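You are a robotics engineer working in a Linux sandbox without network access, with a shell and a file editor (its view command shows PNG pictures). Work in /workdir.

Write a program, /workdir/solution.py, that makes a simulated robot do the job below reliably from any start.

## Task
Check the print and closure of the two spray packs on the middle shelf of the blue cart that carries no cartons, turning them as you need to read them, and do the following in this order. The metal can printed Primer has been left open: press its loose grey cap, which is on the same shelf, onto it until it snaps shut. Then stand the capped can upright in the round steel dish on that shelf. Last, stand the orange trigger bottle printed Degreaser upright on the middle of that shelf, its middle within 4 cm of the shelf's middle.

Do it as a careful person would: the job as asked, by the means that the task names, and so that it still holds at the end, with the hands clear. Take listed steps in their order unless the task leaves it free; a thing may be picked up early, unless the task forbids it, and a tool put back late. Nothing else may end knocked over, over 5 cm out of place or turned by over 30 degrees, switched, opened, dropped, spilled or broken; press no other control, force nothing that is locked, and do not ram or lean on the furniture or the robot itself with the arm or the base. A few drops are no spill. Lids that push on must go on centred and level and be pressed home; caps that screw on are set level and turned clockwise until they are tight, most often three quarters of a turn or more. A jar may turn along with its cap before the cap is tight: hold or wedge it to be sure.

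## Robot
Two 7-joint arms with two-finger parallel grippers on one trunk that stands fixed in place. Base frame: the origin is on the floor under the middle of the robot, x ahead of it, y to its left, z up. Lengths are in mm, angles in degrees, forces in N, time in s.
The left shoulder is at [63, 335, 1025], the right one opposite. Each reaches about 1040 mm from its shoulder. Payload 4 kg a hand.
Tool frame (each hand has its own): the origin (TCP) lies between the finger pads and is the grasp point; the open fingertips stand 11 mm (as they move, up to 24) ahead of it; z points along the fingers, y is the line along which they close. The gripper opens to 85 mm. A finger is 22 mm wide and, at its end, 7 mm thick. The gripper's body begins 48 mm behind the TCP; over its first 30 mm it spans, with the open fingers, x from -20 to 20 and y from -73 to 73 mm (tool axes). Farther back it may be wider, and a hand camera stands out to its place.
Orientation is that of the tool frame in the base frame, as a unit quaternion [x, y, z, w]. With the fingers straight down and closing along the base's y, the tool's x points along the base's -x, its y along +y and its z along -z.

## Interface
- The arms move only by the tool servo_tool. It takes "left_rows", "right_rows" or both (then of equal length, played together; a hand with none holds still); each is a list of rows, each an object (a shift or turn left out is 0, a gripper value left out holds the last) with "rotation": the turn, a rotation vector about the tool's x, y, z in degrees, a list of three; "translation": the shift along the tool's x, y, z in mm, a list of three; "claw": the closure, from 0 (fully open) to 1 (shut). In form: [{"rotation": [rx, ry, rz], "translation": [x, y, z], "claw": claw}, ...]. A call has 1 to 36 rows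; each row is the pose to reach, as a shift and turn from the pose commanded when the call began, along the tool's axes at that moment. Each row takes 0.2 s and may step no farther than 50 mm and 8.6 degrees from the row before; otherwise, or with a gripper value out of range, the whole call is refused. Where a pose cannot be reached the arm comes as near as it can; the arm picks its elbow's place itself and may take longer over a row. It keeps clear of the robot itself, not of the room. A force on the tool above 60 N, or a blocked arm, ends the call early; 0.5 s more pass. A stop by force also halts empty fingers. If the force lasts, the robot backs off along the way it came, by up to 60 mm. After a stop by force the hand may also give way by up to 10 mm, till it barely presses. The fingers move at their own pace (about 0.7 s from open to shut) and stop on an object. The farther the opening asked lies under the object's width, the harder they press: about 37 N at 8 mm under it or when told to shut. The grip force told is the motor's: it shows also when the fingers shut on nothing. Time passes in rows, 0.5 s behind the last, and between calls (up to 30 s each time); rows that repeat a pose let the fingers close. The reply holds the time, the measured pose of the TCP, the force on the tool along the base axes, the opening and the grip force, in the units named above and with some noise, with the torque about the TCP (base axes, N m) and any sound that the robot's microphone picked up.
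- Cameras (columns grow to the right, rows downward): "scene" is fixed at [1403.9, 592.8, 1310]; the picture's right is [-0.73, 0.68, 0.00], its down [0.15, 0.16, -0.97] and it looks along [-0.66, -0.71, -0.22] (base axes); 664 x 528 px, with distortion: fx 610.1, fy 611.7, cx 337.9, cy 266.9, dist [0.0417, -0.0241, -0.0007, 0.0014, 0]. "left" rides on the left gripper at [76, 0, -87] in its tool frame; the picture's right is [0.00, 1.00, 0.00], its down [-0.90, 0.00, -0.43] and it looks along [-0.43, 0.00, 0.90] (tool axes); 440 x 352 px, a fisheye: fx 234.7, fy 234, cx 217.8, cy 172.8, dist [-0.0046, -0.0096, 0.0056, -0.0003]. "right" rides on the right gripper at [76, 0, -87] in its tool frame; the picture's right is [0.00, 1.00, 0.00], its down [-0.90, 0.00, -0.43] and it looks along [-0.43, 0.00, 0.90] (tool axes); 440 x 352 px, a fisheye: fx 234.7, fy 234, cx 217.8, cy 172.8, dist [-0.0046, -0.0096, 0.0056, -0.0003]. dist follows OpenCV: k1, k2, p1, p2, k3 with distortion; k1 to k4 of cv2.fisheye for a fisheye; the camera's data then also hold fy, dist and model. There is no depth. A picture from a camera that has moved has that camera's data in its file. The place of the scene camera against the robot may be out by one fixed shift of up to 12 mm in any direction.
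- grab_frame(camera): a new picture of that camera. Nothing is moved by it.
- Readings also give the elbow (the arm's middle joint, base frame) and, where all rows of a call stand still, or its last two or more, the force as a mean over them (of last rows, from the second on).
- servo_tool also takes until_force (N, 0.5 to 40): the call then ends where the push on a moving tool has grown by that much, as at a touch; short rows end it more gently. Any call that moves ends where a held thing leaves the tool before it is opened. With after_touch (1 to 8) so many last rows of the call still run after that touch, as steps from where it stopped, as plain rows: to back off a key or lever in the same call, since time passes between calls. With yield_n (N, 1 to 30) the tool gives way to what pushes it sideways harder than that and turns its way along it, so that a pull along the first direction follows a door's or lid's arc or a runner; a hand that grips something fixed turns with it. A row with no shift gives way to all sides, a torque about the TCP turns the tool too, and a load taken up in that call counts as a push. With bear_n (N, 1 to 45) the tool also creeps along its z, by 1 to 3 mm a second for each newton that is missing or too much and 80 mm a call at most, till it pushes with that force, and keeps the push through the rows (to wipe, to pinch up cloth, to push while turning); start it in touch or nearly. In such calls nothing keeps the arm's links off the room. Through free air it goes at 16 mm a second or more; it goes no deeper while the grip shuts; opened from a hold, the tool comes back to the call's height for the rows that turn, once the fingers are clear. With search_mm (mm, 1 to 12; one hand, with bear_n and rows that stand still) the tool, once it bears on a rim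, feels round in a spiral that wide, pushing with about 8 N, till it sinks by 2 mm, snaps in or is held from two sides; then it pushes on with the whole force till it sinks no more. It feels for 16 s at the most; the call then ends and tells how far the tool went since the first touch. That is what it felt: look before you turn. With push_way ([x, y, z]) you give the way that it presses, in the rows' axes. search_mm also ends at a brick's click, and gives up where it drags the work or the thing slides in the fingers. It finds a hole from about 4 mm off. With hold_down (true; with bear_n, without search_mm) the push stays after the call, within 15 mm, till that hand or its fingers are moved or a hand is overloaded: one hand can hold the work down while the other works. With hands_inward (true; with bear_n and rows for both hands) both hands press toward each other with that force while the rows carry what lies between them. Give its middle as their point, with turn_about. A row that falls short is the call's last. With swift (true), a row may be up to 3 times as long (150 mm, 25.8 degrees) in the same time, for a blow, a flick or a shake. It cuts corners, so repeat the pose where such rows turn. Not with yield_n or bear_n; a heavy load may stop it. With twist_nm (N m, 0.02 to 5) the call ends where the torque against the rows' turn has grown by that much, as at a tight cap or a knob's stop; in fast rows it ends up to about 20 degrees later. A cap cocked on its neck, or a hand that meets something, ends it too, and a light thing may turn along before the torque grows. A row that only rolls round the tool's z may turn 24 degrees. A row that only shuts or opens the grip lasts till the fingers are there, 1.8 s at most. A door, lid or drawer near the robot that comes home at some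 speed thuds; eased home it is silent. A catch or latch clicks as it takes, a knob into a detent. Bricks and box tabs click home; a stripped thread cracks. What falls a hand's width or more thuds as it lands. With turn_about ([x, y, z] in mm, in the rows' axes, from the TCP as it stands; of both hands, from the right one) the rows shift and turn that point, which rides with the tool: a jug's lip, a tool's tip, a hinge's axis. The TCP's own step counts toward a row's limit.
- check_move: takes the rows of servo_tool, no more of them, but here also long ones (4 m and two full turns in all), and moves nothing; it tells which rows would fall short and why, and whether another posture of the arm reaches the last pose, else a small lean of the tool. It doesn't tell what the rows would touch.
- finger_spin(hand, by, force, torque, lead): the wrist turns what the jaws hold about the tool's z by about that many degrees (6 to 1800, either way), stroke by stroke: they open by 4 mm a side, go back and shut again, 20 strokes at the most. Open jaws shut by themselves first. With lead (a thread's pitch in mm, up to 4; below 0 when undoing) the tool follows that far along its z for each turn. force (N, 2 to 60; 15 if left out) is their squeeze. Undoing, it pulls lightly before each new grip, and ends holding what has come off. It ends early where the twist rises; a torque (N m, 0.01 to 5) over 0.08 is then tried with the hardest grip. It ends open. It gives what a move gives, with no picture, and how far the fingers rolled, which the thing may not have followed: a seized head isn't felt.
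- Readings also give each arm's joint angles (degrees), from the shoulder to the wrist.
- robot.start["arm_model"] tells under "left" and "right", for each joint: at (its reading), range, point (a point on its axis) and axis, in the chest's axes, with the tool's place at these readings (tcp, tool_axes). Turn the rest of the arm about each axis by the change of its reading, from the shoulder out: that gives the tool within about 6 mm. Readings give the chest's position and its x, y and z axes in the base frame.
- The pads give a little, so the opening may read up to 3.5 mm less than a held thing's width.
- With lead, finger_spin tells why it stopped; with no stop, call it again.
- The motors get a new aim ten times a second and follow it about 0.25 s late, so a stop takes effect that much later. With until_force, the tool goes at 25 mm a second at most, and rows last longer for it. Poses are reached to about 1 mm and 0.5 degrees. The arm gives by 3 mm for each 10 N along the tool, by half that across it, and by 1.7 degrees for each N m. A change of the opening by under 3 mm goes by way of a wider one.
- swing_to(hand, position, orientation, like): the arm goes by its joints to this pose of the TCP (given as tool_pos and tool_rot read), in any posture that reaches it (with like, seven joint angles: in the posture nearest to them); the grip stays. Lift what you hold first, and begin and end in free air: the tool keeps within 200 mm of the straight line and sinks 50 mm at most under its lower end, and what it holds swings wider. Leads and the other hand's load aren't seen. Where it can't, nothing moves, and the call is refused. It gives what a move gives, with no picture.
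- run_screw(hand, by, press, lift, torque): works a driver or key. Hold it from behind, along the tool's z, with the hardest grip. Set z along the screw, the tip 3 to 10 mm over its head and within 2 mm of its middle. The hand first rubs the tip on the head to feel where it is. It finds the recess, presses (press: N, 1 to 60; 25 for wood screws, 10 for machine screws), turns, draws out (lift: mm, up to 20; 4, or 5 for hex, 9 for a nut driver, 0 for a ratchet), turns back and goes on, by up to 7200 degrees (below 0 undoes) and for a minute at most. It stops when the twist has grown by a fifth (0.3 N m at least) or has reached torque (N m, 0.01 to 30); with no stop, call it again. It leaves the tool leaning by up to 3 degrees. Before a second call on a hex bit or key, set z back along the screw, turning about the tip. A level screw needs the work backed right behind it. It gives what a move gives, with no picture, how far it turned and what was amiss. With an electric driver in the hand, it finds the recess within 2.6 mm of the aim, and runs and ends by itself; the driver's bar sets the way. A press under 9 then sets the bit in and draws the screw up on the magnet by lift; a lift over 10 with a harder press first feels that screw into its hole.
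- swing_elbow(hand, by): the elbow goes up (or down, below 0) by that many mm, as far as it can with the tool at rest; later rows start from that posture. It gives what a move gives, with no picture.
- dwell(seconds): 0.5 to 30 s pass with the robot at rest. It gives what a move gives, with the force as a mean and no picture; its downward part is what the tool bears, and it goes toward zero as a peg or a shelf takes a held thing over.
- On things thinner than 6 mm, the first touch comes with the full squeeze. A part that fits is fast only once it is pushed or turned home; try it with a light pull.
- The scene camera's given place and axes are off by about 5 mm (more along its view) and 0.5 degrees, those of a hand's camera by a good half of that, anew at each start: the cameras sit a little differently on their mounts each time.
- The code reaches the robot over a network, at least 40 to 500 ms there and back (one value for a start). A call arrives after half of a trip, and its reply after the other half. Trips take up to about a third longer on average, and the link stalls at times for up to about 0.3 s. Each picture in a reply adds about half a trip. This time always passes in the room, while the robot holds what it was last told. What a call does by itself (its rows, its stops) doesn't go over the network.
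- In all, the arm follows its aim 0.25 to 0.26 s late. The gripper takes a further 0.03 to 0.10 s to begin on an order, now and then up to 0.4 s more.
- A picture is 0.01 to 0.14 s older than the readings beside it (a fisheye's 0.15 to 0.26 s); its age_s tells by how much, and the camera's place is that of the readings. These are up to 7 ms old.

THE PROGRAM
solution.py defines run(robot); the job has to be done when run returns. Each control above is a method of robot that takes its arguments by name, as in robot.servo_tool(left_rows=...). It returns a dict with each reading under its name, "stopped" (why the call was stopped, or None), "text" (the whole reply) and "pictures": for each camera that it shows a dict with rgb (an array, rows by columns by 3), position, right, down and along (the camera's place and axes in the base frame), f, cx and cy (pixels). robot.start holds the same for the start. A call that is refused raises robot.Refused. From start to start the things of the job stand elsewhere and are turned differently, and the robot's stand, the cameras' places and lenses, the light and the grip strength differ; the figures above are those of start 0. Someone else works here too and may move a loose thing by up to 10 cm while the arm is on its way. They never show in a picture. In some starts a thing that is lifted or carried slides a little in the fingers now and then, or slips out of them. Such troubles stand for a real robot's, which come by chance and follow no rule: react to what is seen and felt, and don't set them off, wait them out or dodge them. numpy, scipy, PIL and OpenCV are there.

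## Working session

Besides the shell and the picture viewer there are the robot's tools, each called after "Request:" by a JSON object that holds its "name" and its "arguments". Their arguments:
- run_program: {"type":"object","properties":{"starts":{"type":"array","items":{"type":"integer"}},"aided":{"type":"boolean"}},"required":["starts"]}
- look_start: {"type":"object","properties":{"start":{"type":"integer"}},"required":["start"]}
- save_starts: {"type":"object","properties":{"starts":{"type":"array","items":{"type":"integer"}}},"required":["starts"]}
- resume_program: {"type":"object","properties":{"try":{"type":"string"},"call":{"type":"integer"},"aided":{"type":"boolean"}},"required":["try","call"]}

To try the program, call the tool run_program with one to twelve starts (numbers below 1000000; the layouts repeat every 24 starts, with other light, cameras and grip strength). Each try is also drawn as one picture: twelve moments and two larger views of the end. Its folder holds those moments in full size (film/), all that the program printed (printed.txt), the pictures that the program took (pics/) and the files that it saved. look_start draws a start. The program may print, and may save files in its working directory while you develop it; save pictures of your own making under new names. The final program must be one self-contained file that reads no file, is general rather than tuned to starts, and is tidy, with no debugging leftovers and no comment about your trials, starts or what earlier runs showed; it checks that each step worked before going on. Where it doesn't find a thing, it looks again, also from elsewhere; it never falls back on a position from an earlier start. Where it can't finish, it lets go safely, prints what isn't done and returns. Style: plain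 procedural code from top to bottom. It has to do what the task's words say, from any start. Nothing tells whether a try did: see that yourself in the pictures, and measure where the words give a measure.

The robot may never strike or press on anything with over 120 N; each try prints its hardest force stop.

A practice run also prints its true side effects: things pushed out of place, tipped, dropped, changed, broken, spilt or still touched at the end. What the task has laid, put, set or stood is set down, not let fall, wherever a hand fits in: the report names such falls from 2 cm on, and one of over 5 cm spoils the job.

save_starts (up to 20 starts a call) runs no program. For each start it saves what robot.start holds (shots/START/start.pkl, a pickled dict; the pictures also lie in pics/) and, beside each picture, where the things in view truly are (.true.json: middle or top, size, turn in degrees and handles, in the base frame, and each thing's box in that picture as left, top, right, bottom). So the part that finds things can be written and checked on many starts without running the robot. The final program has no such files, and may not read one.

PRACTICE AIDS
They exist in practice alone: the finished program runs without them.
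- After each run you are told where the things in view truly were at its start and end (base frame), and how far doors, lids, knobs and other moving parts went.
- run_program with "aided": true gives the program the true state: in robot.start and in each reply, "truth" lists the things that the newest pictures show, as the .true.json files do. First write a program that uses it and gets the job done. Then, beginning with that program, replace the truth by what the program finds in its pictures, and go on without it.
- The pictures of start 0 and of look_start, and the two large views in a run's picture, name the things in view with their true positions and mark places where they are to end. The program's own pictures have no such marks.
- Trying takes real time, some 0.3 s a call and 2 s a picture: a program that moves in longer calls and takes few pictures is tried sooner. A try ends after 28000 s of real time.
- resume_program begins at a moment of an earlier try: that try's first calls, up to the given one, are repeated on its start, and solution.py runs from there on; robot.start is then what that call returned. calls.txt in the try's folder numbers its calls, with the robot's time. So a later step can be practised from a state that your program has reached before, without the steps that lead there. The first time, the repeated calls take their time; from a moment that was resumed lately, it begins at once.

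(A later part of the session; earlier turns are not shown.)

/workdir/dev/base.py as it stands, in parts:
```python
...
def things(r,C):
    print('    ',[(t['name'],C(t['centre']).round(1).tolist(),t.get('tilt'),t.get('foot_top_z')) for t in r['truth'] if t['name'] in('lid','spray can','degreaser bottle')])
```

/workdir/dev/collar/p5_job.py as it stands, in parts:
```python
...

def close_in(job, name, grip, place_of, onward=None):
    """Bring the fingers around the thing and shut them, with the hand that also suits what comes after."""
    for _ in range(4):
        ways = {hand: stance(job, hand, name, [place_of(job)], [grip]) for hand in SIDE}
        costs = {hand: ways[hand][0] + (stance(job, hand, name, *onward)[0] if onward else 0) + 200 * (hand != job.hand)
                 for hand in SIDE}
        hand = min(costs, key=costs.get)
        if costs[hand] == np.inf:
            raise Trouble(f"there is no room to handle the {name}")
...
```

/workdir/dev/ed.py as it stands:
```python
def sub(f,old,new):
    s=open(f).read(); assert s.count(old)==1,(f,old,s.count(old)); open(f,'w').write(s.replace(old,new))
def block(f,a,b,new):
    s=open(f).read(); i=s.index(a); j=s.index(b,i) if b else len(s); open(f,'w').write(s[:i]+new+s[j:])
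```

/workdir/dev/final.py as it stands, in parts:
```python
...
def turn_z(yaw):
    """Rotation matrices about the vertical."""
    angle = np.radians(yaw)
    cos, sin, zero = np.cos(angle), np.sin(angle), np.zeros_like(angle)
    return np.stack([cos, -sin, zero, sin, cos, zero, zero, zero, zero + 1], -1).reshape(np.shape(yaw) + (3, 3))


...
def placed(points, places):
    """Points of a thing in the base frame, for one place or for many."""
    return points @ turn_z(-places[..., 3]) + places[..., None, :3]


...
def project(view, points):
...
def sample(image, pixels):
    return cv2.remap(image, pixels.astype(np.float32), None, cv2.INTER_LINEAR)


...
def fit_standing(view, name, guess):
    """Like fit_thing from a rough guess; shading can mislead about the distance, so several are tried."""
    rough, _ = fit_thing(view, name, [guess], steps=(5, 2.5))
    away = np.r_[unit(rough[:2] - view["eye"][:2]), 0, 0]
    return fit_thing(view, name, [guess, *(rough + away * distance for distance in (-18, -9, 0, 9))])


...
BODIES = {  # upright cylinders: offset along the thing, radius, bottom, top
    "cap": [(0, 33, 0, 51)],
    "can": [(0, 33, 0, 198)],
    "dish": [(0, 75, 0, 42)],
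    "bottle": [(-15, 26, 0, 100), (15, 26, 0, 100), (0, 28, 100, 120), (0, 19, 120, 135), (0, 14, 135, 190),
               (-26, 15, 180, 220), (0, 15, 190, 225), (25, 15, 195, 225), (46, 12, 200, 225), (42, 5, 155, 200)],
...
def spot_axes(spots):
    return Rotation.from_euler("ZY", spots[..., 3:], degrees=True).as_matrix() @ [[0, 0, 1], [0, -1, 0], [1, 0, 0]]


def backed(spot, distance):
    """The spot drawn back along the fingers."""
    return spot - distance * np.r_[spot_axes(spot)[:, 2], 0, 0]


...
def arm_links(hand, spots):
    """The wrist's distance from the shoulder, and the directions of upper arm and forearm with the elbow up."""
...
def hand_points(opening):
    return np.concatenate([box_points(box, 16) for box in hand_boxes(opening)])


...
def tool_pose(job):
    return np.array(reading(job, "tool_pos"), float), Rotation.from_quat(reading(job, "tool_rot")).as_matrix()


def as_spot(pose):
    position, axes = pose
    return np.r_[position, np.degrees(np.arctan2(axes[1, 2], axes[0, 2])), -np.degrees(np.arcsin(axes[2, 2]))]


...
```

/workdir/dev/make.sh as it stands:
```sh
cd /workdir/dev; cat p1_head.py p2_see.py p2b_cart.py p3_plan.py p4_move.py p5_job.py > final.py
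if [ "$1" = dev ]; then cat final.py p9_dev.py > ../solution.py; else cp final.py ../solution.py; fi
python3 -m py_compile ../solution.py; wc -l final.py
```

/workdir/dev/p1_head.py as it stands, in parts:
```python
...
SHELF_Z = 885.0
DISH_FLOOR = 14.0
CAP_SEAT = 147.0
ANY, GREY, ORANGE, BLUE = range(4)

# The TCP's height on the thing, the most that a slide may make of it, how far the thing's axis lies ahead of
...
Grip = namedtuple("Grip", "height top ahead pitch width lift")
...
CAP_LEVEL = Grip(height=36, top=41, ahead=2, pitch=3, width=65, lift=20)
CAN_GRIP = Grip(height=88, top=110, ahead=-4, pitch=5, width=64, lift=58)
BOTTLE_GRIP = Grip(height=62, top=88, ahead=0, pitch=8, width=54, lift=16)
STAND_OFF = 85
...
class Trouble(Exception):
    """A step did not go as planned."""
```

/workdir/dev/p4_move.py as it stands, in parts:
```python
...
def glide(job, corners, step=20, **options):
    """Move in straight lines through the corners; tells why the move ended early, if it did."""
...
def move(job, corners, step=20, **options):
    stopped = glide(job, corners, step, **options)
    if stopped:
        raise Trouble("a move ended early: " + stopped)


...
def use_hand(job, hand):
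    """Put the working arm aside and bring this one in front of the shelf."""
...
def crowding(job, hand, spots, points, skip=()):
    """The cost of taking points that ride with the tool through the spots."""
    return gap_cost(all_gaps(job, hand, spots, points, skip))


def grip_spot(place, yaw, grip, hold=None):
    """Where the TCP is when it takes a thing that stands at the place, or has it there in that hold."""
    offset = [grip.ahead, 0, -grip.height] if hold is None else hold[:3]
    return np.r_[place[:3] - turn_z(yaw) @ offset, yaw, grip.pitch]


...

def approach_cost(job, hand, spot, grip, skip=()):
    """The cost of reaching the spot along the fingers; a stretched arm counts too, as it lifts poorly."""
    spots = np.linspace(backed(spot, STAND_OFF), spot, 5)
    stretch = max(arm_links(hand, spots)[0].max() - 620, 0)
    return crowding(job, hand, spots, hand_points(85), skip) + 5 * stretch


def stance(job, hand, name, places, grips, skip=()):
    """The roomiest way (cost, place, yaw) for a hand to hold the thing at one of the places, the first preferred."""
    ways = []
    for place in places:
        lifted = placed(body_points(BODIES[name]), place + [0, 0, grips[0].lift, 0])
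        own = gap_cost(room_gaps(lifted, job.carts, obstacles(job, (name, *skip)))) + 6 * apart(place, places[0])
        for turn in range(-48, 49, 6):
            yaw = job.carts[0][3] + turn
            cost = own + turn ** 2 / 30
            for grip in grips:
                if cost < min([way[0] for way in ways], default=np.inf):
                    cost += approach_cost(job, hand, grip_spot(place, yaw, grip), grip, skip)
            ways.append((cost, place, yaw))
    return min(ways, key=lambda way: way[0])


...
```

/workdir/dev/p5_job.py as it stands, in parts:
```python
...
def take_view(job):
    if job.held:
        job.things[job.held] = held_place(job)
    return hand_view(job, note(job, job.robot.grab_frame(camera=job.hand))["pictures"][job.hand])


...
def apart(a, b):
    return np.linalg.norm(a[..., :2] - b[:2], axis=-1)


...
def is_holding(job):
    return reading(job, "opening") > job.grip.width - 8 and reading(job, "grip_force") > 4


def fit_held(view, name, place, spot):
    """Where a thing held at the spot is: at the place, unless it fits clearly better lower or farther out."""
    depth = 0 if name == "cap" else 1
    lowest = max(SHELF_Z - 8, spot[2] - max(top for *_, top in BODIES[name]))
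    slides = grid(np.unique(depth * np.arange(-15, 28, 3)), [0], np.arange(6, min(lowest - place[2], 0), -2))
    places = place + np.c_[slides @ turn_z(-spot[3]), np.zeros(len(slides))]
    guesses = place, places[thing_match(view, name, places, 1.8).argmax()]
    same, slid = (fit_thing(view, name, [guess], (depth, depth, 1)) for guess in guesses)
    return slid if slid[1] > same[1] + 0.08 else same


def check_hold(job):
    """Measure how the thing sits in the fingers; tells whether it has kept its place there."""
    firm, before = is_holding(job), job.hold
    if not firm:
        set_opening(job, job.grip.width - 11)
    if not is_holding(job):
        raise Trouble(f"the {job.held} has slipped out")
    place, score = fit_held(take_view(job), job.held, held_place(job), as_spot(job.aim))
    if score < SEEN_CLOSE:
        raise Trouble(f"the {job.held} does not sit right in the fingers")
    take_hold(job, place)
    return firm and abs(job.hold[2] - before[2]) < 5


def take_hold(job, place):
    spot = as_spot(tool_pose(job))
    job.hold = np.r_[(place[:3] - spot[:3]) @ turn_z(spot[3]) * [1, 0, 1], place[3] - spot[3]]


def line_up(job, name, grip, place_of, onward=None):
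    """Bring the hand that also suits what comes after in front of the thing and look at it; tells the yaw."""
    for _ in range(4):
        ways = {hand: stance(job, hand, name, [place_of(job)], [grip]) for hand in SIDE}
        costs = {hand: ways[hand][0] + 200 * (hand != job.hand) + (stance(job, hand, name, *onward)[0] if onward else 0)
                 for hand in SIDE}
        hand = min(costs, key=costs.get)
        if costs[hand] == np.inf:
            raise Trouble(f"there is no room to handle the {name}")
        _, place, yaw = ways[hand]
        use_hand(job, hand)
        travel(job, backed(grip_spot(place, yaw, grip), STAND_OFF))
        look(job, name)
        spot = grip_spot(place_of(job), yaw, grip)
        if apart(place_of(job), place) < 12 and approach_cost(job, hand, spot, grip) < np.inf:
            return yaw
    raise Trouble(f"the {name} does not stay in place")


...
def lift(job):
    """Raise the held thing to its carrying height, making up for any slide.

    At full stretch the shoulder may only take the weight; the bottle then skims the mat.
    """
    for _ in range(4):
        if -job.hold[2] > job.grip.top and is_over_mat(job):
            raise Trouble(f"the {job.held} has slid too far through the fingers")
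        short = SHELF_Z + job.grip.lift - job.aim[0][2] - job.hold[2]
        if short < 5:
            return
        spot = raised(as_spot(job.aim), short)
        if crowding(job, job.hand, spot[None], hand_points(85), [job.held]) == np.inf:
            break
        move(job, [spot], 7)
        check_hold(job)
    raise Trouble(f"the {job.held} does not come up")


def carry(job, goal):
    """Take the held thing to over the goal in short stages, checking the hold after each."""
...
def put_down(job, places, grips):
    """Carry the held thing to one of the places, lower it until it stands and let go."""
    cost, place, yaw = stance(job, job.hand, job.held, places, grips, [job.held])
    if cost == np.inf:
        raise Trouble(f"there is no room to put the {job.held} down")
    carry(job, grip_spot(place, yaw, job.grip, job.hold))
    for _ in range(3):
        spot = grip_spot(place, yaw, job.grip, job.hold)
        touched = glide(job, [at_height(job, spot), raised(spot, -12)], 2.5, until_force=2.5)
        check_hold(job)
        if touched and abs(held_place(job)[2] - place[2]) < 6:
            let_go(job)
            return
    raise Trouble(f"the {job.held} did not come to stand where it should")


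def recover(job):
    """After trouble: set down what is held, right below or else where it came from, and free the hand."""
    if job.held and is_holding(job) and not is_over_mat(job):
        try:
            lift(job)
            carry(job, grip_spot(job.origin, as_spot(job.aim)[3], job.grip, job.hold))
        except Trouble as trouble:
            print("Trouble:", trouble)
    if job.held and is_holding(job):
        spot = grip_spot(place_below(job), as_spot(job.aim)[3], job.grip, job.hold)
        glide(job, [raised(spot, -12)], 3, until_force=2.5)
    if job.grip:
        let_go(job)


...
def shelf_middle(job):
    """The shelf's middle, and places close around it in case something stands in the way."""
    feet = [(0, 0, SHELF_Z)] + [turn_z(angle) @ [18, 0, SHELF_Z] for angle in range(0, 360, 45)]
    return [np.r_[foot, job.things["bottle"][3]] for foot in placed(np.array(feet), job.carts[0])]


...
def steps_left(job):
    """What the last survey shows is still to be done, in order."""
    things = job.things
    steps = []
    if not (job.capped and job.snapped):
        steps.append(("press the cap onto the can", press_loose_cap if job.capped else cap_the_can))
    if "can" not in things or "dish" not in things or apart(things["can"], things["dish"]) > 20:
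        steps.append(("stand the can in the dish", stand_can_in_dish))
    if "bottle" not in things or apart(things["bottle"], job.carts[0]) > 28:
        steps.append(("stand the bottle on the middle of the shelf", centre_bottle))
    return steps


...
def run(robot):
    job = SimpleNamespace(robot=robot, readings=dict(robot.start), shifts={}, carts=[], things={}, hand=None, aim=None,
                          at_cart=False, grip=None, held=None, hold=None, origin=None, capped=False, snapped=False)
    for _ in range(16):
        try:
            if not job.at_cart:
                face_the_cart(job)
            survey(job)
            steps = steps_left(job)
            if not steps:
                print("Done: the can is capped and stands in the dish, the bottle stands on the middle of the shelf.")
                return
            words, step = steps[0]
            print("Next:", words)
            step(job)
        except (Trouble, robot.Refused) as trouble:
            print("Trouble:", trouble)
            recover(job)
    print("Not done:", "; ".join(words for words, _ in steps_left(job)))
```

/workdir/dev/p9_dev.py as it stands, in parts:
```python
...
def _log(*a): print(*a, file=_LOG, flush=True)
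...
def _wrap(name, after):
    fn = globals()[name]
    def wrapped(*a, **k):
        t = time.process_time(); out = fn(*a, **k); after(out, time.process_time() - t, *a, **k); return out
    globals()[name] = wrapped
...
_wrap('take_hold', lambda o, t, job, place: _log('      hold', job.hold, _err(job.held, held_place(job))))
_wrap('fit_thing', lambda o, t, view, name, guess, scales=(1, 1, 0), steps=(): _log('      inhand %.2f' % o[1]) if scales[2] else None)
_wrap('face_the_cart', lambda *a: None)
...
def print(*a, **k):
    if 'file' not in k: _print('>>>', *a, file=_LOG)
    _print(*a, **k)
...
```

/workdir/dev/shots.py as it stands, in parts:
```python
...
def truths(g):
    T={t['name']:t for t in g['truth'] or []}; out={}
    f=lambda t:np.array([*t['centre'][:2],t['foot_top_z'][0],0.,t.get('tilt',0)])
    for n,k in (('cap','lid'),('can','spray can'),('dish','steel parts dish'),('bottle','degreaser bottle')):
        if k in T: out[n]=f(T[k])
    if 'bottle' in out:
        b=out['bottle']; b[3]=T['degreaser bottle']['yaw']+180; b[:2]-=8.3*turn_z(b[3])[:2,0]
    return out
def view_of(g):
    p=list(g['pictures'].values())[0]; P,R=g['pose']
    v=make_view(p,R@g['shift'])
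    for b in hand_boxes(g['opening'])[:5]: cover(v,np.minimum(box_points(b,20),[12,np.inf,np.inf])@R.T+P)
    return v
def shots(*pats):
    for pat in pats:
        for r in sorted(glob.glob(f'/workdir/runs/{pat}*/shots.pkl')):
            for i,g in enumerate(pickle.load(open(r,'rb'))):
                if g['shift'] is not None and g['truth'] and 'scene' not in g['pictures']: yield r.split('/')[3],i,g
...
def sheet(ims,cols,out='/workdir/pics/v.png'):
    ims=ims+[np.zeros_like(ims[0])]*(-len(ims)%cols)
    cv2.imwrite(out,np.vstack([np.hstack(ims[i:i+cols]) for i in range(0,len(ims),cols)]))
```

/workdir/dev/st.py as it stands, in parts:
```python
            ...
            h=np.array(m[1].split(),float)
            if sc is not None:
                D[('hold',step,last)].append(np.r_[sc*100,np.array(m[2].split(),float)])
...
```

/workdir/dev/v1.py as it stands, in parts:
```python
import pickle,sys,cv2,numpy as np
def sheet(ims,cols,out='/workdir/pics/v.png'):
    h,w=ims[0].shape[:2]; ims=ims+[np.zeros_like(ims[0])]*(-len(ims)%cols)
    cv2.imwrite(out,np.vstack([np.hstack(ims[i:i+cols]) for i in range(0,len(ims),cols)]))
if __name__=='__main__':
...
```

```bash
cd /workdir/dev; cat ed.py; python3 - <<'EOF'
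from ed import *
sub('p1_head.py','CAN_GRIP = Grip(height=88, top=110,','CAN_GRIP = Grip(height=88, top=124,')
sub('p1_head.py','pitch=8, width=54, lift=16)','pitch=8, width=54, lift=12)')
block('p4_move.py','def approach_cost(','def stance(','''def approach_cost(job, hand, spot, grip, skip=()):
    """The cost of reaching the spot along the fingers, between the front posts; a stretched arm lifts poorly."""
    x, y, _ = (spot[:3] - job.carts[0][:3]) @ turn_z(job.carts[0][3])
    if abs(y - (x + 241) * np.tan(np.radians(spot[3] - job.carts[0][3]))) > 223:
        return np.inf
    spots = np.linspace(backed(spot, STAND_OFF), spot, 5)
    stretch = max(arm_links(hand, spots)[0].max() - 620, 0)
    return crowding(job, hand, spots, hand_points(85), skip) + 5 * stretch


''')
sub('p4_move.py','''            cost = own + turn ** 2 / 30
''','''            cost = own + turn ** 2 / 30 + 150 * job.failed.count((name, hand, turn))
''')
sub('p5_job.py','''    lowest = max(SHELF_Z - 8, spot[2] - max(top for *_, top in BODIES[name]))''','''    lowest = max(SHELF_Z - 8, spot[2] - 14 - max(top for *_, top in BODIES[name]))''')
sub('p5_job.py','''    """Measure how the thing sits in the fingers; tells whether it has kept its place there."""
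    firm, before = is_holding(job), job.hold
    if not firm:
''','''    """Measure how the thing sits in the fingers, after shutting them again if they have gone slack."""
    if not is_holding(job):
''')
sub('p5_job.py','''    take_hold(job, place)
    return firm and abs(job.hold[2] - before[2]) < 5
''','''    take_hold(job, place)
''')
sub('p5_job.py','''        move(job, [spot], 7)
        check_hold(job)
    raise Trouble(f"the {job.held} does not come up")''','''        stalled = glide(job, [spot], 7)
        check_hold(job)
        if stalled:
            return
    raise Trouble(f"the {job.held} does not come up")''')
sub('p5_job.py','''        _, place, yaw = ways[hand]
        use_hand(job, hand)
''','''        _, place, yaw = ways[hand]
        job.attempt = name, hand, round(yaw - job.carts[0][3])
        use_hand(job, hand)
''')
sub('p5_job.py','''    carry(job, grip_spot(place, yaw, job.grip, job.hold))
    for _ in range(3):''','''    job.attempt = job.held, job.hand, round(yaw - job.carts[0][3])
    carry(job, grip_spot(place, yaw, job.grip, job.hold))
    for _ in range(3):''')
sub('p5_job.py','[turn_z(angle) @ [18, 0, SHELF_Z]','[turn_z(angle) @ [14, 0, SHELF_Z]')
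sub('p5_job.py','''apart(things["bottle"], job.carts[0]) > 28:''','''apart(placed(BOTTLE_MIDDLE, things["bottle"])[0], job.carts[0]) > 31:''')
sub('p1_head.py','''CAP_SEAT = 147.0
''','''CAP_SEAT = 147.0
BOTTLE_MIDDLE = np.array([[8.0, 0.0, 112.0]])
''')
sub('p5_job.py','''    job = SimpleNamespace(robot=robot, readings=dict(robot.start), shifts={}, carts=[], things={}, hand=None, aim=None,
                          at_cart=False, grip=None, held=None, hold=None, origin=None, capped=False, snapped=False)
    for _ in range(16):''','''    job = SimpleNamespace(robot=robot, readings=dict(robot.start), shifts={}, carts=[], things={}, hand=None, aim=None,
                          at_cart=False, grip=None, held=None, hold=None, origin=None, capped=False, snapped=False,
                          attempt=None, failed=[])
    for _ in range(20):''')
sub('p5_job.py','''            print("Trouble:", trouble)
            recover(job)
''','''            print("Trouble:", trouble)
            job.failed.append(job.attempt)
            recover(job)
''')
sub('p4_move.py','''    """The roomiest way (cost, place, yaw) for a hand to hold the thing at one of the places, the first preferred."""''','''    """The roomiest way (cost, place, yaw) for a hand to hold the thing at one of the places, the first preferred.

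    Ways that have failed before count for less.
    """''')
EOF
sh make.sh dev; sed -i 's/close_in/take/' st.py; python3 st.py 023 | cut -c1-200
```

```text
def sub(f,old,new):
    s=open(f).read(); assert s.count(old)==1,(f,old,s.count(old)); open(f,'w').write(s.replace(old,new))
def block(f,a,b,new):
    s=open(f).read(); i=s.index(a); j=s.index(b,i) if b else len(s); open(f,'w').write(s[:i]+new+s[j:])
1044 final.pyTraceback (most recent call last):
  File "/workdir/dev/st.py", line 18, in <module>
    if np.abs(h-prevhold)[:3].max()>5: print('slide',f[8:20],step,last,(h-prevhold))
              ~^~~~~~~~~
TypeError: unsupported operand type(s) for -: 'float' and 'NoneType'
```

```bash
cd /workdir/dev; python3 - <<'EOF'
from ed import *
sub('st.py',"if sc is not None:","if sc is not None and prevhold is not None:")
sub('p9_dev.py',"""_wrap('fit_thing', lambda o, t, view, name, guess, scales=(1, 1, 0), steps=(): _log('      inhand %.2f' % o[1]) if scales[2] else None)""","""_wrap('fit_held', lambda o, t, *a: _log('      inhand %.2f' % o[1]))""")
EOF
sh make.sh dev; python3 st.py 023 | cut -c1-200
```

```text
1044 final.py
slide 023_start25/ standcan pick_up/lift [ -2.6  -0.  -57.2   0.2]
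slide 023_start25/ standbottle pick_up/lift [ 2.9  0.  26.9 73.4]
slide 023_start42/ standcan pick_up/lift [ -3.6   0.  -53.5   6.6]
slide 023_start46/ standcan pick_up/lift [ -6.5  -0.  -53.4   0.1]
slide 023_start46/ standbottle pick_up/lift [ 5.5  0.  25.9 56.5]
slide 023_start48/ standcan pick_up/lift [ -2.5   0.  -76.3   0.2]
slide 023_start48/ standbottle pick_up/lift [ 2.8  0.  44.7 74.2]
slide 023_start50/ standcan pick_up/lift [ -1.1   0.  -51.1  -0.4]
slide 023_start50/ standbottle pick_up/lift [ 3.3 -0.  25.7 59. ]
slide 023_start50/ standbottle carry/lift [ 7.5  0.  -1.5 -6.3]
slide 023_start53/ standcan pick_up/lift [ -2.    0.  -58.    1.1]
slide 023_start53/ standbottle pick_up/lift [ 2.3  0.  26.4 76.4]
slide 023_start55/ standcan pick_up/lift [ -7.    0.  -54.1  -1.2]
slide 023_start55/ standbottle pick_up/lift [ 8.1  0.  27.9 58.4]
slide 023_start60/ standcan pick_up/lift [ -2.5  -0.  -56.3  -6.2]
slide 023_start60/ standbottle pick_up/lift [ 6.1  0.  25.8 58.8]
slide 023_start65/ standcan pick_up/lift [ -2.7   0.  -56.3   0. ]
slide 023_start65/ standbottle pick_up/lift [ 0.1  0.  26.8 86.8]
slide 023_start71/ standcan pick_up/lift [  -2.6   -0.  -114.4    0.7]
slide 023_start71/ standcan pick_up/lift [ 3.8  0.  31.2 -0.6]
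slide 023_start71/ standcan pick_up/lift [-2.4  0.  28.1  0.1]
slide 023_start71/ standbottle pick_up/lift [ 1.3  0.  13.3 74.2]
slide 023_start75/ standcan pick_up/lift [ -4.8   0.  -54.9  -0.1]
slide 023_start75/ standbottle pick_up/lift [ 1.2  0.  28.4 60.7]
slide 023_start75/ standbottle put_down/carry [ 6.8 -0.   0.6  6.3]
slide 023_start80/ standcan pick_up/lift [ -4.9   0.  -53.9   0. ]
slide 023_start80/ standbottle check_hold/set_opening [ 2.3  0.   5.2 55.8]
fit bottle  survey/travel 68 score [49.  52.  56.5] err lo [-7.  -4.2  0.  -6.6] hi [ 6.   3.3  0.  28.5]
fit bottle standbottle pick_up/take 15 score [32.  35.4 39. ] err lo [ -2.   -1.9   0.  -11.5] hi [3.3 1.2 0.  4.8]
fit bottle standbottle take/settle 11 score [35. 35. 44.] err lo [-0.6 -1.5  0.  -7.1] hi [3.2 3.4 0.  5.4]
fit can  survey/travel 66 score [44. 49. 55.] err lo [-5.7 -1.9  0.   0. ] hi [5.2 5.  0.  0. ]
fit can standcan pick_up/take 19 score [49.  50.6 54. ] err lo [-3.7 -2.4  0.   0. ] hi [1.9 1.4 0.  0. ]
fit can standcan take/settle 11 score [51. 51. 54.] err lo [-2.8 -2.1  0.   0. ] hi [0.9 0.9 0.  0. ]
fit cap  survey/travel 14 score [61.  63.3 68. ] err lo [-2.4 -1.   0.   0. ] hi [3.3 4.1 0.  0. ]
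fit cap presscap pick_up/take 28 score [58.  60.7 65.5] err lo [-1.6 -1.8  0.   0. ] hi [2.4 1.1 0.  0. ]
fit cap presscap take/settle 22 score [55.  61.1 65. ] err lo [-1.  -1.9  0.   0. ] hi [2.3 1.8 0.  0. ]
fit dish  survey/travel 70 score [26.  42.9 52.5] err lo [-2.5 -1.5  0.   0. ] hi [4.3 4.3 0.  0. ]
fit dish standcan line_up/travel 15 score [50.  52.6 58. ] err lo [-1.9 -1.2  0.   0. ] hi [1.6 2.3 0.  0. ]
hold presscap <module>/cap_the_can 12 score [25.  25.  29.5] err lo [-4.7 -0.4  9.3  0. ] hi [ 0.7  0.5 13.1  0. ]
hold presscap cap_the_can/put_down 11 score [38. 44. 50.] err lo [-1.  -0.5 -0.6  0. ] hi [1.5 0.3 1.1 0. ]
hold presscap pick_up/lift 13 score [38.  41.6 46. ] err lo [-2.4 -0.7 -0.3  0. ] hi [1.1 0.6 0.9 0. ]
hold presscap put_down/carry 12 score [21.  34.7 53.5] err lo [-0.8 -0.5 -0.9  0. ] hi [ 4.7  0.6 18.2  0. ]
hold standbottle carry/lift 5 score [34.  34.4 35. ] err lo [ -1.5  -0.6   0.3 -14. ] hi [6.5 3.  2.1 2.3]
hold standbottle centre_bottle/put_down 11 score [33. 35. 39.] err lo [ -2.4  -1.   -1.2 -13.5] hi [7.4 0.8 1.3 5.6]
hold standbottle check_hold/set_opening 1 score [38. 38. 38.] err lo [ 1.7  1.4 -0.1  4.9] hi [ 1.7  1.4 -0.1  4.9]
hold standbottle pick_up/lift 13 score [31.  32.4 37. ] err lo [ -2.8  -0.7  -0.4 -15.7] hi [4.5 4.  1.5 6.2]
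hold standbottle put_down/carry 50 score [32.  33.9 37. ] err lo [ -2.   -0.9  -0.8 -16.2] hi [8.2 2.9 2.3 8.6]
hold standcan pick_up/lift 16 score [37.  48.5 52. ] err lo [-1.8 -0.5 -0.8  0. ] hi [1.5 0.5 1.3 0. ]
hold standcan put_down/carry 48 score [50. 52. 54.] err lo [-1.6 -0.9 -0.5  0. ] hi [2.2 0.6 1.3 0. ]
hold standcan stand_can_in_dish/put_down 12 score [48. 52. 54.] err lo [-1.3 -0.5 -0.8  0. ] hi [1.6 0.6 1.4 0. ]
```

```bash
cd /workdir; for s in 25 46 48 55 60 65 50 53 71 75 80 42; do echo "== $s"; grep -B3 -A3 -m1 " <module>/cap_the_can" runs/023_start$s/log.txt | grep -v -E "stance|pic " | cut -c1-110 | tail -4; grep -A5 -m1 " <module>/cap_the_can" runs/023_start$s/log.txt | grep hold;  grep -E "press_home" runs/023_start$s/log.txt | cut -c1-100,130-200 | grep -c . ; done 2>&1 | head -90
```

```text
== 25
      hold [  2.3   0.  -36.1   9.6] err [-0.9 -0.5 -0.1  0. ]
38 t74 l <module>/cap_the_can [-188.6  113.5 1109.3    0.3  -10. ] F [ 0.5 -0.3  0.7] o 64.7 18.4 q [  7  43 -
      TRUE cap [-183.6  113.9 1067. ] yaw 0.0 tilt 13.0
      inhand 0.30
      hold [  2.3   0.  -31.3   9.6] err [-2.7 -0.4 11.   0. ]
5
== 46
      hold [  2.7   0.  -35.9   9.2] err [ 0.8 -0.4  0.8  0. ]
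37 t74 r <module>/cap_the_can [-190.1  117.2 1110.6    0.6  -10.1] F [ 0.6  0.7 -0.4] o 65.0 31.5 q [ 37  56 -
      TRUE cap [-185.2  117.6 1067. ] yaw 0.0 tilt 13.0
      inhand 0.25
      hold [  2.7   0.  -34.1   9.2] err [-2.1 -0.4 10.5  0. ]
5
== 48
      hold [  2.5   0.  -36.6   9. ] err [-1.8 -0.3  0.2  0. ]
37 t73 l <module>/cap_the_can [-190.2  117.2 1111.2    0.8   -9.8] F [ 0.   0.2 -1. ] o 65.0 29.6 q [ 10  43 -
      TRUE cap [-183.1  117.  1068. ] yaw 0.0 tilt 13.0
      inhand 0.31
      hold [  2.5  -0.  -31.8   9. ] err [-3.7  0.5 11.4  0. ]
5
== 55
      hold [  2.   -0.  -35.5  10. ] err [ 0.8 -0.2  0.2  0. ]
43 t94 r <module>/cap_the_can [-189.9  123.2 1110.6    0.1  -10. ] F [-0.6  0.4  0.1] o 64.5 23.4 q [ 53  55 -
      TRUE cap [-186.3  123.5 1067. ] yaw 0.0 tilt 13.0
      inhand 0.24
      hold [  2.   -0.  -33.7  10. ] err [-1.6 -0.3  9.9  0. ]
7
== 60
      hold [  1.2  -0.  -36.   15.5] err [0.6 0.4 0.3 0. ]
38 t90 r <module>/cap_the_can [-188.8  120.3 1110.6    0.5  -10. ] F [-0.5 -0.7 -0.9] o 65.0 32.3 q [ 29  53 -
      TRUE cap [-186.7  120.4 1067. ] yaw 0.0 tilt 13.0
      inhand 0.24
      hold [  1.2   0.  -32.4  15.5] err [-0.8 -0.  12.2  0. ]
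5
== 65
      hold [  1.2   0.  -36.    9.2] err [-2.6 -0.2 -0.3  0. ]
40 t77 l <module>/cap_the_can [-189.7  118.7 1110.6    0.4  -10.1] F [ 0.3 -0.6  0.2] o 64.9 29.6 q [-27  52 -
      TRUE cap [-183.4  119.  1068. ] yaw 0.0 tilt 13.0
      inhand 0.27
      hold [  1.2   0.  -33.3   9.2] err [-5.  -0.3  9.3  0. ]
5
== 50
      hold [ -2.1   0.  -36.6   9. ] err [-0.8 -0.7 -0.3  0. ]
41 t90 r <module>/cap_the_can [-190.3  118.  1111.8    1.1  -10.3] F [0.6 0.  0.1] o 64.4 36.9 q [ 37  57 -17 
      TRUE cap [-193.5  118.2 1064. ] yaw 0.0 tilt 15.0
      inhand 0.32
      hold [ -2.1  -0.  -36.9   9. ] err [ 1.1 -0.2 11.9  0. ]
6
== 53
      hold [ -0.2  -0.  -34.2   8.7] err [1.  0.  0.9 0. ]
37 t72 l <module>/cap_the_can [-185.5  114.4 1108.7    1.3  -10.2] F [ 0.1 -0.8  0.1] o 64.7 34.0 q [  4  51 -
      TRUE cap [-183.7  114.8 1065. ] yaw 0.0 tilt 13.0
      inhand 0.30
      hold [ -0.2  -0.  -30.3   8.7] err [-1.9 -0.4 13.4  0. ]
5
== 71
      hold [  1.1   0.  -35.8   9.3] err [-0.4  0.5  0.7  0. ]
38 t72 l <module>/cap_the_can [-189.2  116.3 1110.1    0.6   -9.9] F [-1.  -0.2  0.7] o 64.8 27.8 q [  5  47 -
      TRUE cap [-186.   116.5 1067. ] yaw 0.0 tilt 13.0
      inhand 0.33
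      hold [  1.1   0.  -32.2   9.3] err [-2.  -0.1 10.9  0. ]
5
== 75
      hold [  2.2  -0.  -36.5   9. ] err [ 0.2  0.1 -0.   0. ]
39 t73 r <module>/cap_the_can [-189.3  116.7 1110.3    0.9  -10.4] F [-0.3  0.4  0.2] o 64.8 25.1 q [ 21  52 -
      TRUE cap [-185.1  116.6 1067. ] yaw 0.0 tilt 13.0
      inhand 0.30
      hold [  2.2   0.  -33.5   9. ] err [-2.1  0.1  9.8  0. ]
6
== 80
      hold [  2.2  -0.  -35.2   9.3] err [1.1 0.6 0.1 0. ]
39 t75 r <module>/cap_the_can [-185.9  117.9 1108.     0.6   -9.9] F [ 0.6 -0.4 -1. ] o 64.7 19.8 q [ 45  52 -
      TRUE cap [-182.3  118.1 1065. ] yaw 0.0 tilt 13.0
      inhand 0.29
      hold [  2.2  -0.  -32.5   9.3] err [-1.4 -0.2 10.5  0. ]
6
== 42
47 t114 r <module>/cap_the_can [-190.1  126.2 1023.9    0.7   -3.3] F [-1.  -0.4  1.3] o 54.3 0.0 q [ 63  68  
>>> Trouble: a move ended early: stopped in row 7 (right hand): the held thing left the tool; the commanded po
48 t116 r let_go/set_opening [-190.1  126.1 1022.1    0.8   -3.2] F [ 1.   0.3 -0.1] o 85.2 0.1 q [ 63  68  -9
49 t119 r recover/let_go [-274.8  125.1 1018.1    0.8   -3.1] F [-0.4  0.   0.9] o 85.2 0.0 q [ 70  67 -11  62
5
```

```bash
cd /workdir; n=$(grep -n -m1 " <module>/cap_the_can" runs/023_start46/log.txt | cut -d: -f1); sed -n "$((n-7)),$((n+26))p" runs/023_start46/log.txt | cut -c1-220
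```

```text
      hold [  2.7   0.  -36.2   9.2] 
35 t70 r pick_up/lift [-189.3  117.8  940.7    0.8    2.8] F [-0.1 -0.6 -0.3] o 65.0 31.3 q [ 36  67 -18  77 -52 -76  40]  
   pic 14 call 36
      inhand 0.44
      inhand 0.44
      hold [  2.7   0.  -35.9   9.2] err [ 0.8 -0.4  0.8  0. ]
      stance right cap 0 [-143.7   -1.9 1032.     0. ] yaw 0 0.1s
37 t74 r <module>/cap_the_can [-190.1  117.2 1110.6    0.6  -10.1] F [ 0.6  0.7 -0.4] o 65.0 31.5 q [ 37  56 -15  77 -50 -79  45]  
      TRUE cap [-185.2  117.6 1067. ] yaw 0.0 tilt 13.0
   pic 15 call 38
      inhand 0.25
      inhand 0.25
      hold [  2.7   0.  -34.1   9.2] err [-2.1 -0.4 10.5  0. ]
39 t80 r <module>/cap_the_can [-147.    -2.1 1110.3    0.6  -10.2] F [ 0.   0.  -0.7] o 65.0 31.9 q [ 26  50 -12  92 -41 -77  33]  
      TRUE cap [-142.9   -1.8 1067. ] yaw 0.0 tilt 13.0
40 t82 r <module>/cap_the_can [-146.9   -1.6 1080.9    0.7    2.7] F [0.2 0.6 0.5] o 65.0 31.7 q [ 24  46 -16  92 -50 -65  40]  
41 t83 r cap_the_can/press_home [-147.1   -1.6 1080.4    0.6    2.7] F [ 0.3 -0.1 -0.2] o 65.0 31.7 q [ 24  46 -16  92 -50 -65  40]  
42 t85 r cap_the_can/press_home [-147.5   -1.4 1073.3    0.6    2.8] F [-0.9 -0.4  0.1] o 65.0 31.5 q [ 24  47 -16  92 -50 -66  39] stopped in row 6 (right hand): the force on the tool changed by as much as was asked; th
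43 t88 r cap_the_can/press_home [-147.6   -1.5 1068.4    0.4    1. ] F [-6.1  0.8 26. ] o 65.0 30.9 q [ 25  48 -15  92 -48 -68  36]  {'heard': 'snap'}
      TRUE can [-147.    -1.5  885. ] yaw 0.0 tilt 1.0
44 t90 r cap_the_can/press_home [-146.3   -1.5 1068.7    0.7    1.9] F [1.4 0.5 1.2] o 65.0 31.5 q [ 24  48 -15  92 -49 -66  37]  
45 t91 r let_go/set_opening [-147.1   -2.2 1067.7    0.7    3. ] F [-0.6  0.3  0.7] o 85.4 0.1 q [ 24  47 -15  92 -50 -65  38]  
46 t95 r press_home/let_go [-231.5   -2.8 1072.9    0.6    2.7] F [ 0.5  0.  -0.2] o 85.4 0.1 q [ 30  42 -16 104 -54 -74  34]  
47 t97 r survey/travel [-330.5   -3.7 1045.     0.6   24.8] F [-0.1 -0.3  0.5] o 85.4 0.1 q [ 30  30 -26 108 -81 -62  52]  
   pic 16 call 48
      cart [ 933.8 -121.9    0.    -9.5] 0.57
      fit can [-147.4   -1.1  885.     0. ] 0.56 err [ 0.7 -0.4  0.   0. ]
      fit bottle [  9.4 144.5 885.   87.3] 0.58 err [-0.5 -1.2  0.  -2.7]
      fit dish [ -98.  -130.3  885.     0. ] 0.43 err [0.7 0.8 0.  0. ]
>>> Next: stand the can in the dish
      stance left can 139 [-147.4   -1.1  885.     0. ] yaw 0 0.1s
      stance right can 139 [-147.4   -1.1  885.     0. ] yaw 0 0.1s
      stance left can 180 [ -98.  -130.3  899.     0. ] yaw -24 0.1s
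      stance right can 54 [ -98.  -130.3  899.     0. ] yaw 0 0.1s
```

```bash
cd /workdir/dev; python3 - <<'EOF'
from ed import *
sub('p5_job.py','''def fit_held(''','''def levelled(job, view):
    """The view as it would be with the hand at the pitch that has the held thing upright."""
    position, axes = tool_pose(job)
    turn = spot_axes(np.r_[as_spot((position, axes))[:4], job.grip.pitch]) @ axes.T
    return dict(view, eye=position + turn @ (view["eye"] - position), axes=view["axes"] @ turn.T)


def fit_held(''')
sub('p5_job.py','fit_held(take_view(job), job.held,','fit_held(levelled(job, take_view(job)), job.held,')
EOF
sh make.sh dev; cat shots.py; cat sv.py; grep -B1 -A1 -E "line_up/travel" ../runs/023_start46/log.txt | grep -E "pic|line_up" | cut -c1-80
```

```text
1051 final.py
# offline access to the shots of aided dev runs
import pickle,glob,sys,numpy as np,cv2
import final as F
from final import *
np.set_printoptions(suppress=True,linewidth=220,precision=1)
def truths(g):
    T={t['name']:t for t in g['truth'] or []}; out={}
    f=lambda t:np.array([*t['centre'][:2],t['foot_top_z'][0],0.,t.get('tilt',0)])
    for n,k in (('cap','lid'),('can','spray can'),('dish','steel parts dish'),('bottle','degreaser bottle')):
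        if k in T: out[n]=f(T[k])
    if 'bottle' in out:
        b=out['bottle']; b[3]=T['degreaser bottle']['yaw']+180; b[:2]-=8.3*turn_z(b[3])[:2,0]
    return out
def view_of(g):
    p=list(g['pictures'].values())[0]; P,R=g['pose']
    v=make_view(p,R@g['shift'])
    for b in hand_boxes(g['opening'])[:5]: cover(v,np.minimum(box_points(b,20),[12,np.inf,np.inf])@R.T+P)
    return v
def shots(*pats):
    for pat in pats:
        for r in sorted(glob.glob(f'/workdir/runs/{pat}*/shots.pkl')):
            for i,g in enumerate(pickle.load(open(r,'rb'))):
                if g['shift'] is not None and g['truth'] and 'scene' not in g['pictures']: yield r.split('/')[3],i,g
def draw(view,name,place,S=2,col=(0,255,0),im=None):
    if im is None: im=cv2.resize(view['rgb'][...,::-1].copy(),None,fx=S,fy=S,interpolation=cv2.INTER_CUBIC)
    keep=F.edge_match
    def spy(view,ends,tone,reach):
        for a,b in project(view,ends)[0]: cv2.line(im,tuple(((a+.5)*S*8-4).astype(int)),tuple(((b+.5)*S*8-4).astype(int)),col,1,cv2.LINE_AA,3)
    F.edge_match=spy; outline_match(view,name,place[None],0); F.edge_match=keep
    return im
def sheet(ims,cols,out='/workdir/pics/v.png'):
    ims=ims+[np.zeros_like(ims[0])]*(-len(ims)%cols)
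    cv2.imwrite(out,np.vstack([np.hstack(ims[i:i+cols]) for i in range(0,len(ims),cols)]))
# python3 sv.py RUN COLS SCALE idx... (or RUN:idx) -> pics/v.png
import pickle,sys,cv2,numpy as np
from v1 import sheet
run,cols,S=sys.argv[1],int(sys.argv[2]),float(sys.argv[3]); ims=[]; C={}
for a in sys.argv[4:]:
    r,k=(a.split(':') if ':' in a else (run,a))
    if r not in C: C[r]=pickle.load(open(f'/workdir/runs/{r}/shots.pkl','rb'))
    g=C[r][int(k)]; p=list(g['pictures'].values())[0]
    im=cv2.resize(p['rgb'][...,::-1].copy(),None,fx=S,fy=S,interpolation=cv2.INTER_CUBIC); cv2.putText(im,r[-7:]+' '+k,(3,15),0,.5,(0,255,255)); ims.append(im)
    if g['truth']: print(a,[(t['name'][:9],t['centre'],t.get('tilt'),t.get('yaw'),t.get('foot_top_z')) for t in g['truth'] if t['name'] in ('degreaser bottle',)])
sheet(ims,cols)
10 t34 r line_up/travel [-235.5  116.5  960.5    0.6   23.7] F [0.  0.3 0. ] o 8
   pic 4 call 11
26 t56 r line_up/travel [-230.1   -2.1  980.9    0.8    4.8] F [ 0.9 -0.9  0.7] 
   pic 10 call 27
28 t59 r line_up/travel [-274.3  117.5  924.9    0.8    2.9] F [ 0.2  0.  -0.6] 
   pic 11 call 29
49 t100 r line_up/travel [-227.9   -0.2  980.4    0.7    4.9] F [-0.9 -0.9  0.1]
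   pic 17 call 50
77 t150 r line_up/travel [-60.6  95.1 958.   36.4   8.1] F [ 0.3  0.6 -0.4] o 85
   pic 30 call 78
```

```bash
cd /workdir/dev; python3 sv.py 023_start46 2 1.8 10 30 3 023_start53:28 >/dev/null
```

```text
(no output)
```

View /workdir/pics/v.png

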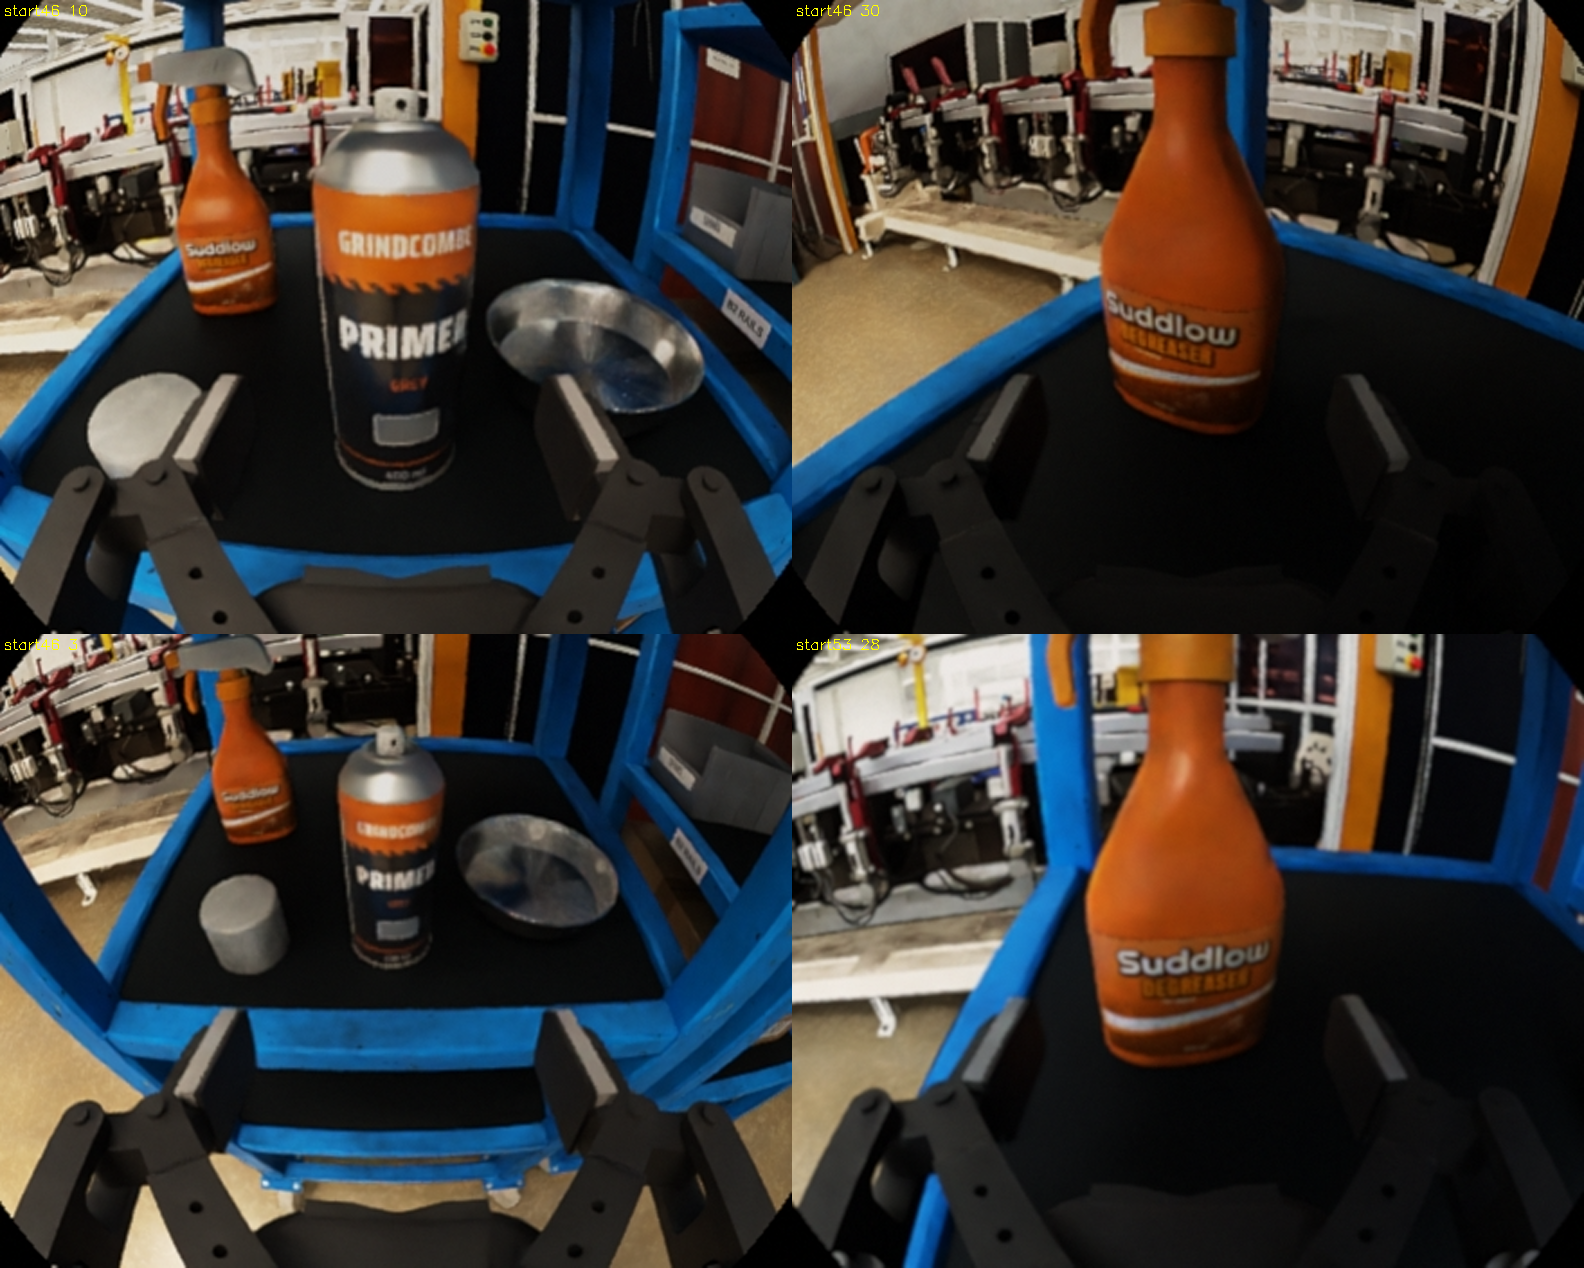

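```bash
cd /workdir/dev; cat > t26.py <<'EOF'
from shots import *
import pickle
def unwrap(view,place,length,width,low,high):
    eye=(view['eye']-place[:3])@turn_z(place[3])
    around=np.arctan2(eye[1]/width,eye[0]/length)+np.radians(np.linspace(-75,75,600))
    ring=np.c_[length*np.cos(around),width*np.sin(around)]
    run=np.r_[0,np.cumsum(np.linalg.norm(np.diff(ring,axis=0),axis=1))]
    ring=ring[np.searchsorted(run,np.arange(0,run[-1],.5))]
    pts=np.array([np.c_[ring,np.full(len(ring),h)] for h in np.arange(high,low,-.5)])
    return sample(view['rgb'].astype(np.float32),project(view,placed(pts,place)))
data={'can':[],'bottle':[]}
for run,i,g in shots('023','022'):
    T=truths(g); P,R=g['pose']
    for n in data:
        if n in T and not g['held']:
            loc=(T[n][:3]-P)@R
            h=P[2]-T[n][2]
            if abs(loc[1])<8 and 30<loc[2]<110 and h>50:
                v=view_of(g); pl,sc=fit_standing(v,n,T[n][:4])
                if n=='can': im=unwrap(v,pl,31.7,31.7,50,110)
                else: im=unwrap(v,pl,41,27,15,75)
                data[n].append((run,i,loc[2],im))
pickle.dump(data,open('labels.pkl','wb'))
for n in data: print(n,len(data[n]))
ims=[cv2.resize(d[3][...,::-1],(180,120)).astype(np.uint8) for d in data['can'][:14]+data['bottle'][:28]]
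sheet(ims,7)
EOF
python3 t26.py
```

```text
can 53
bottle 53
```

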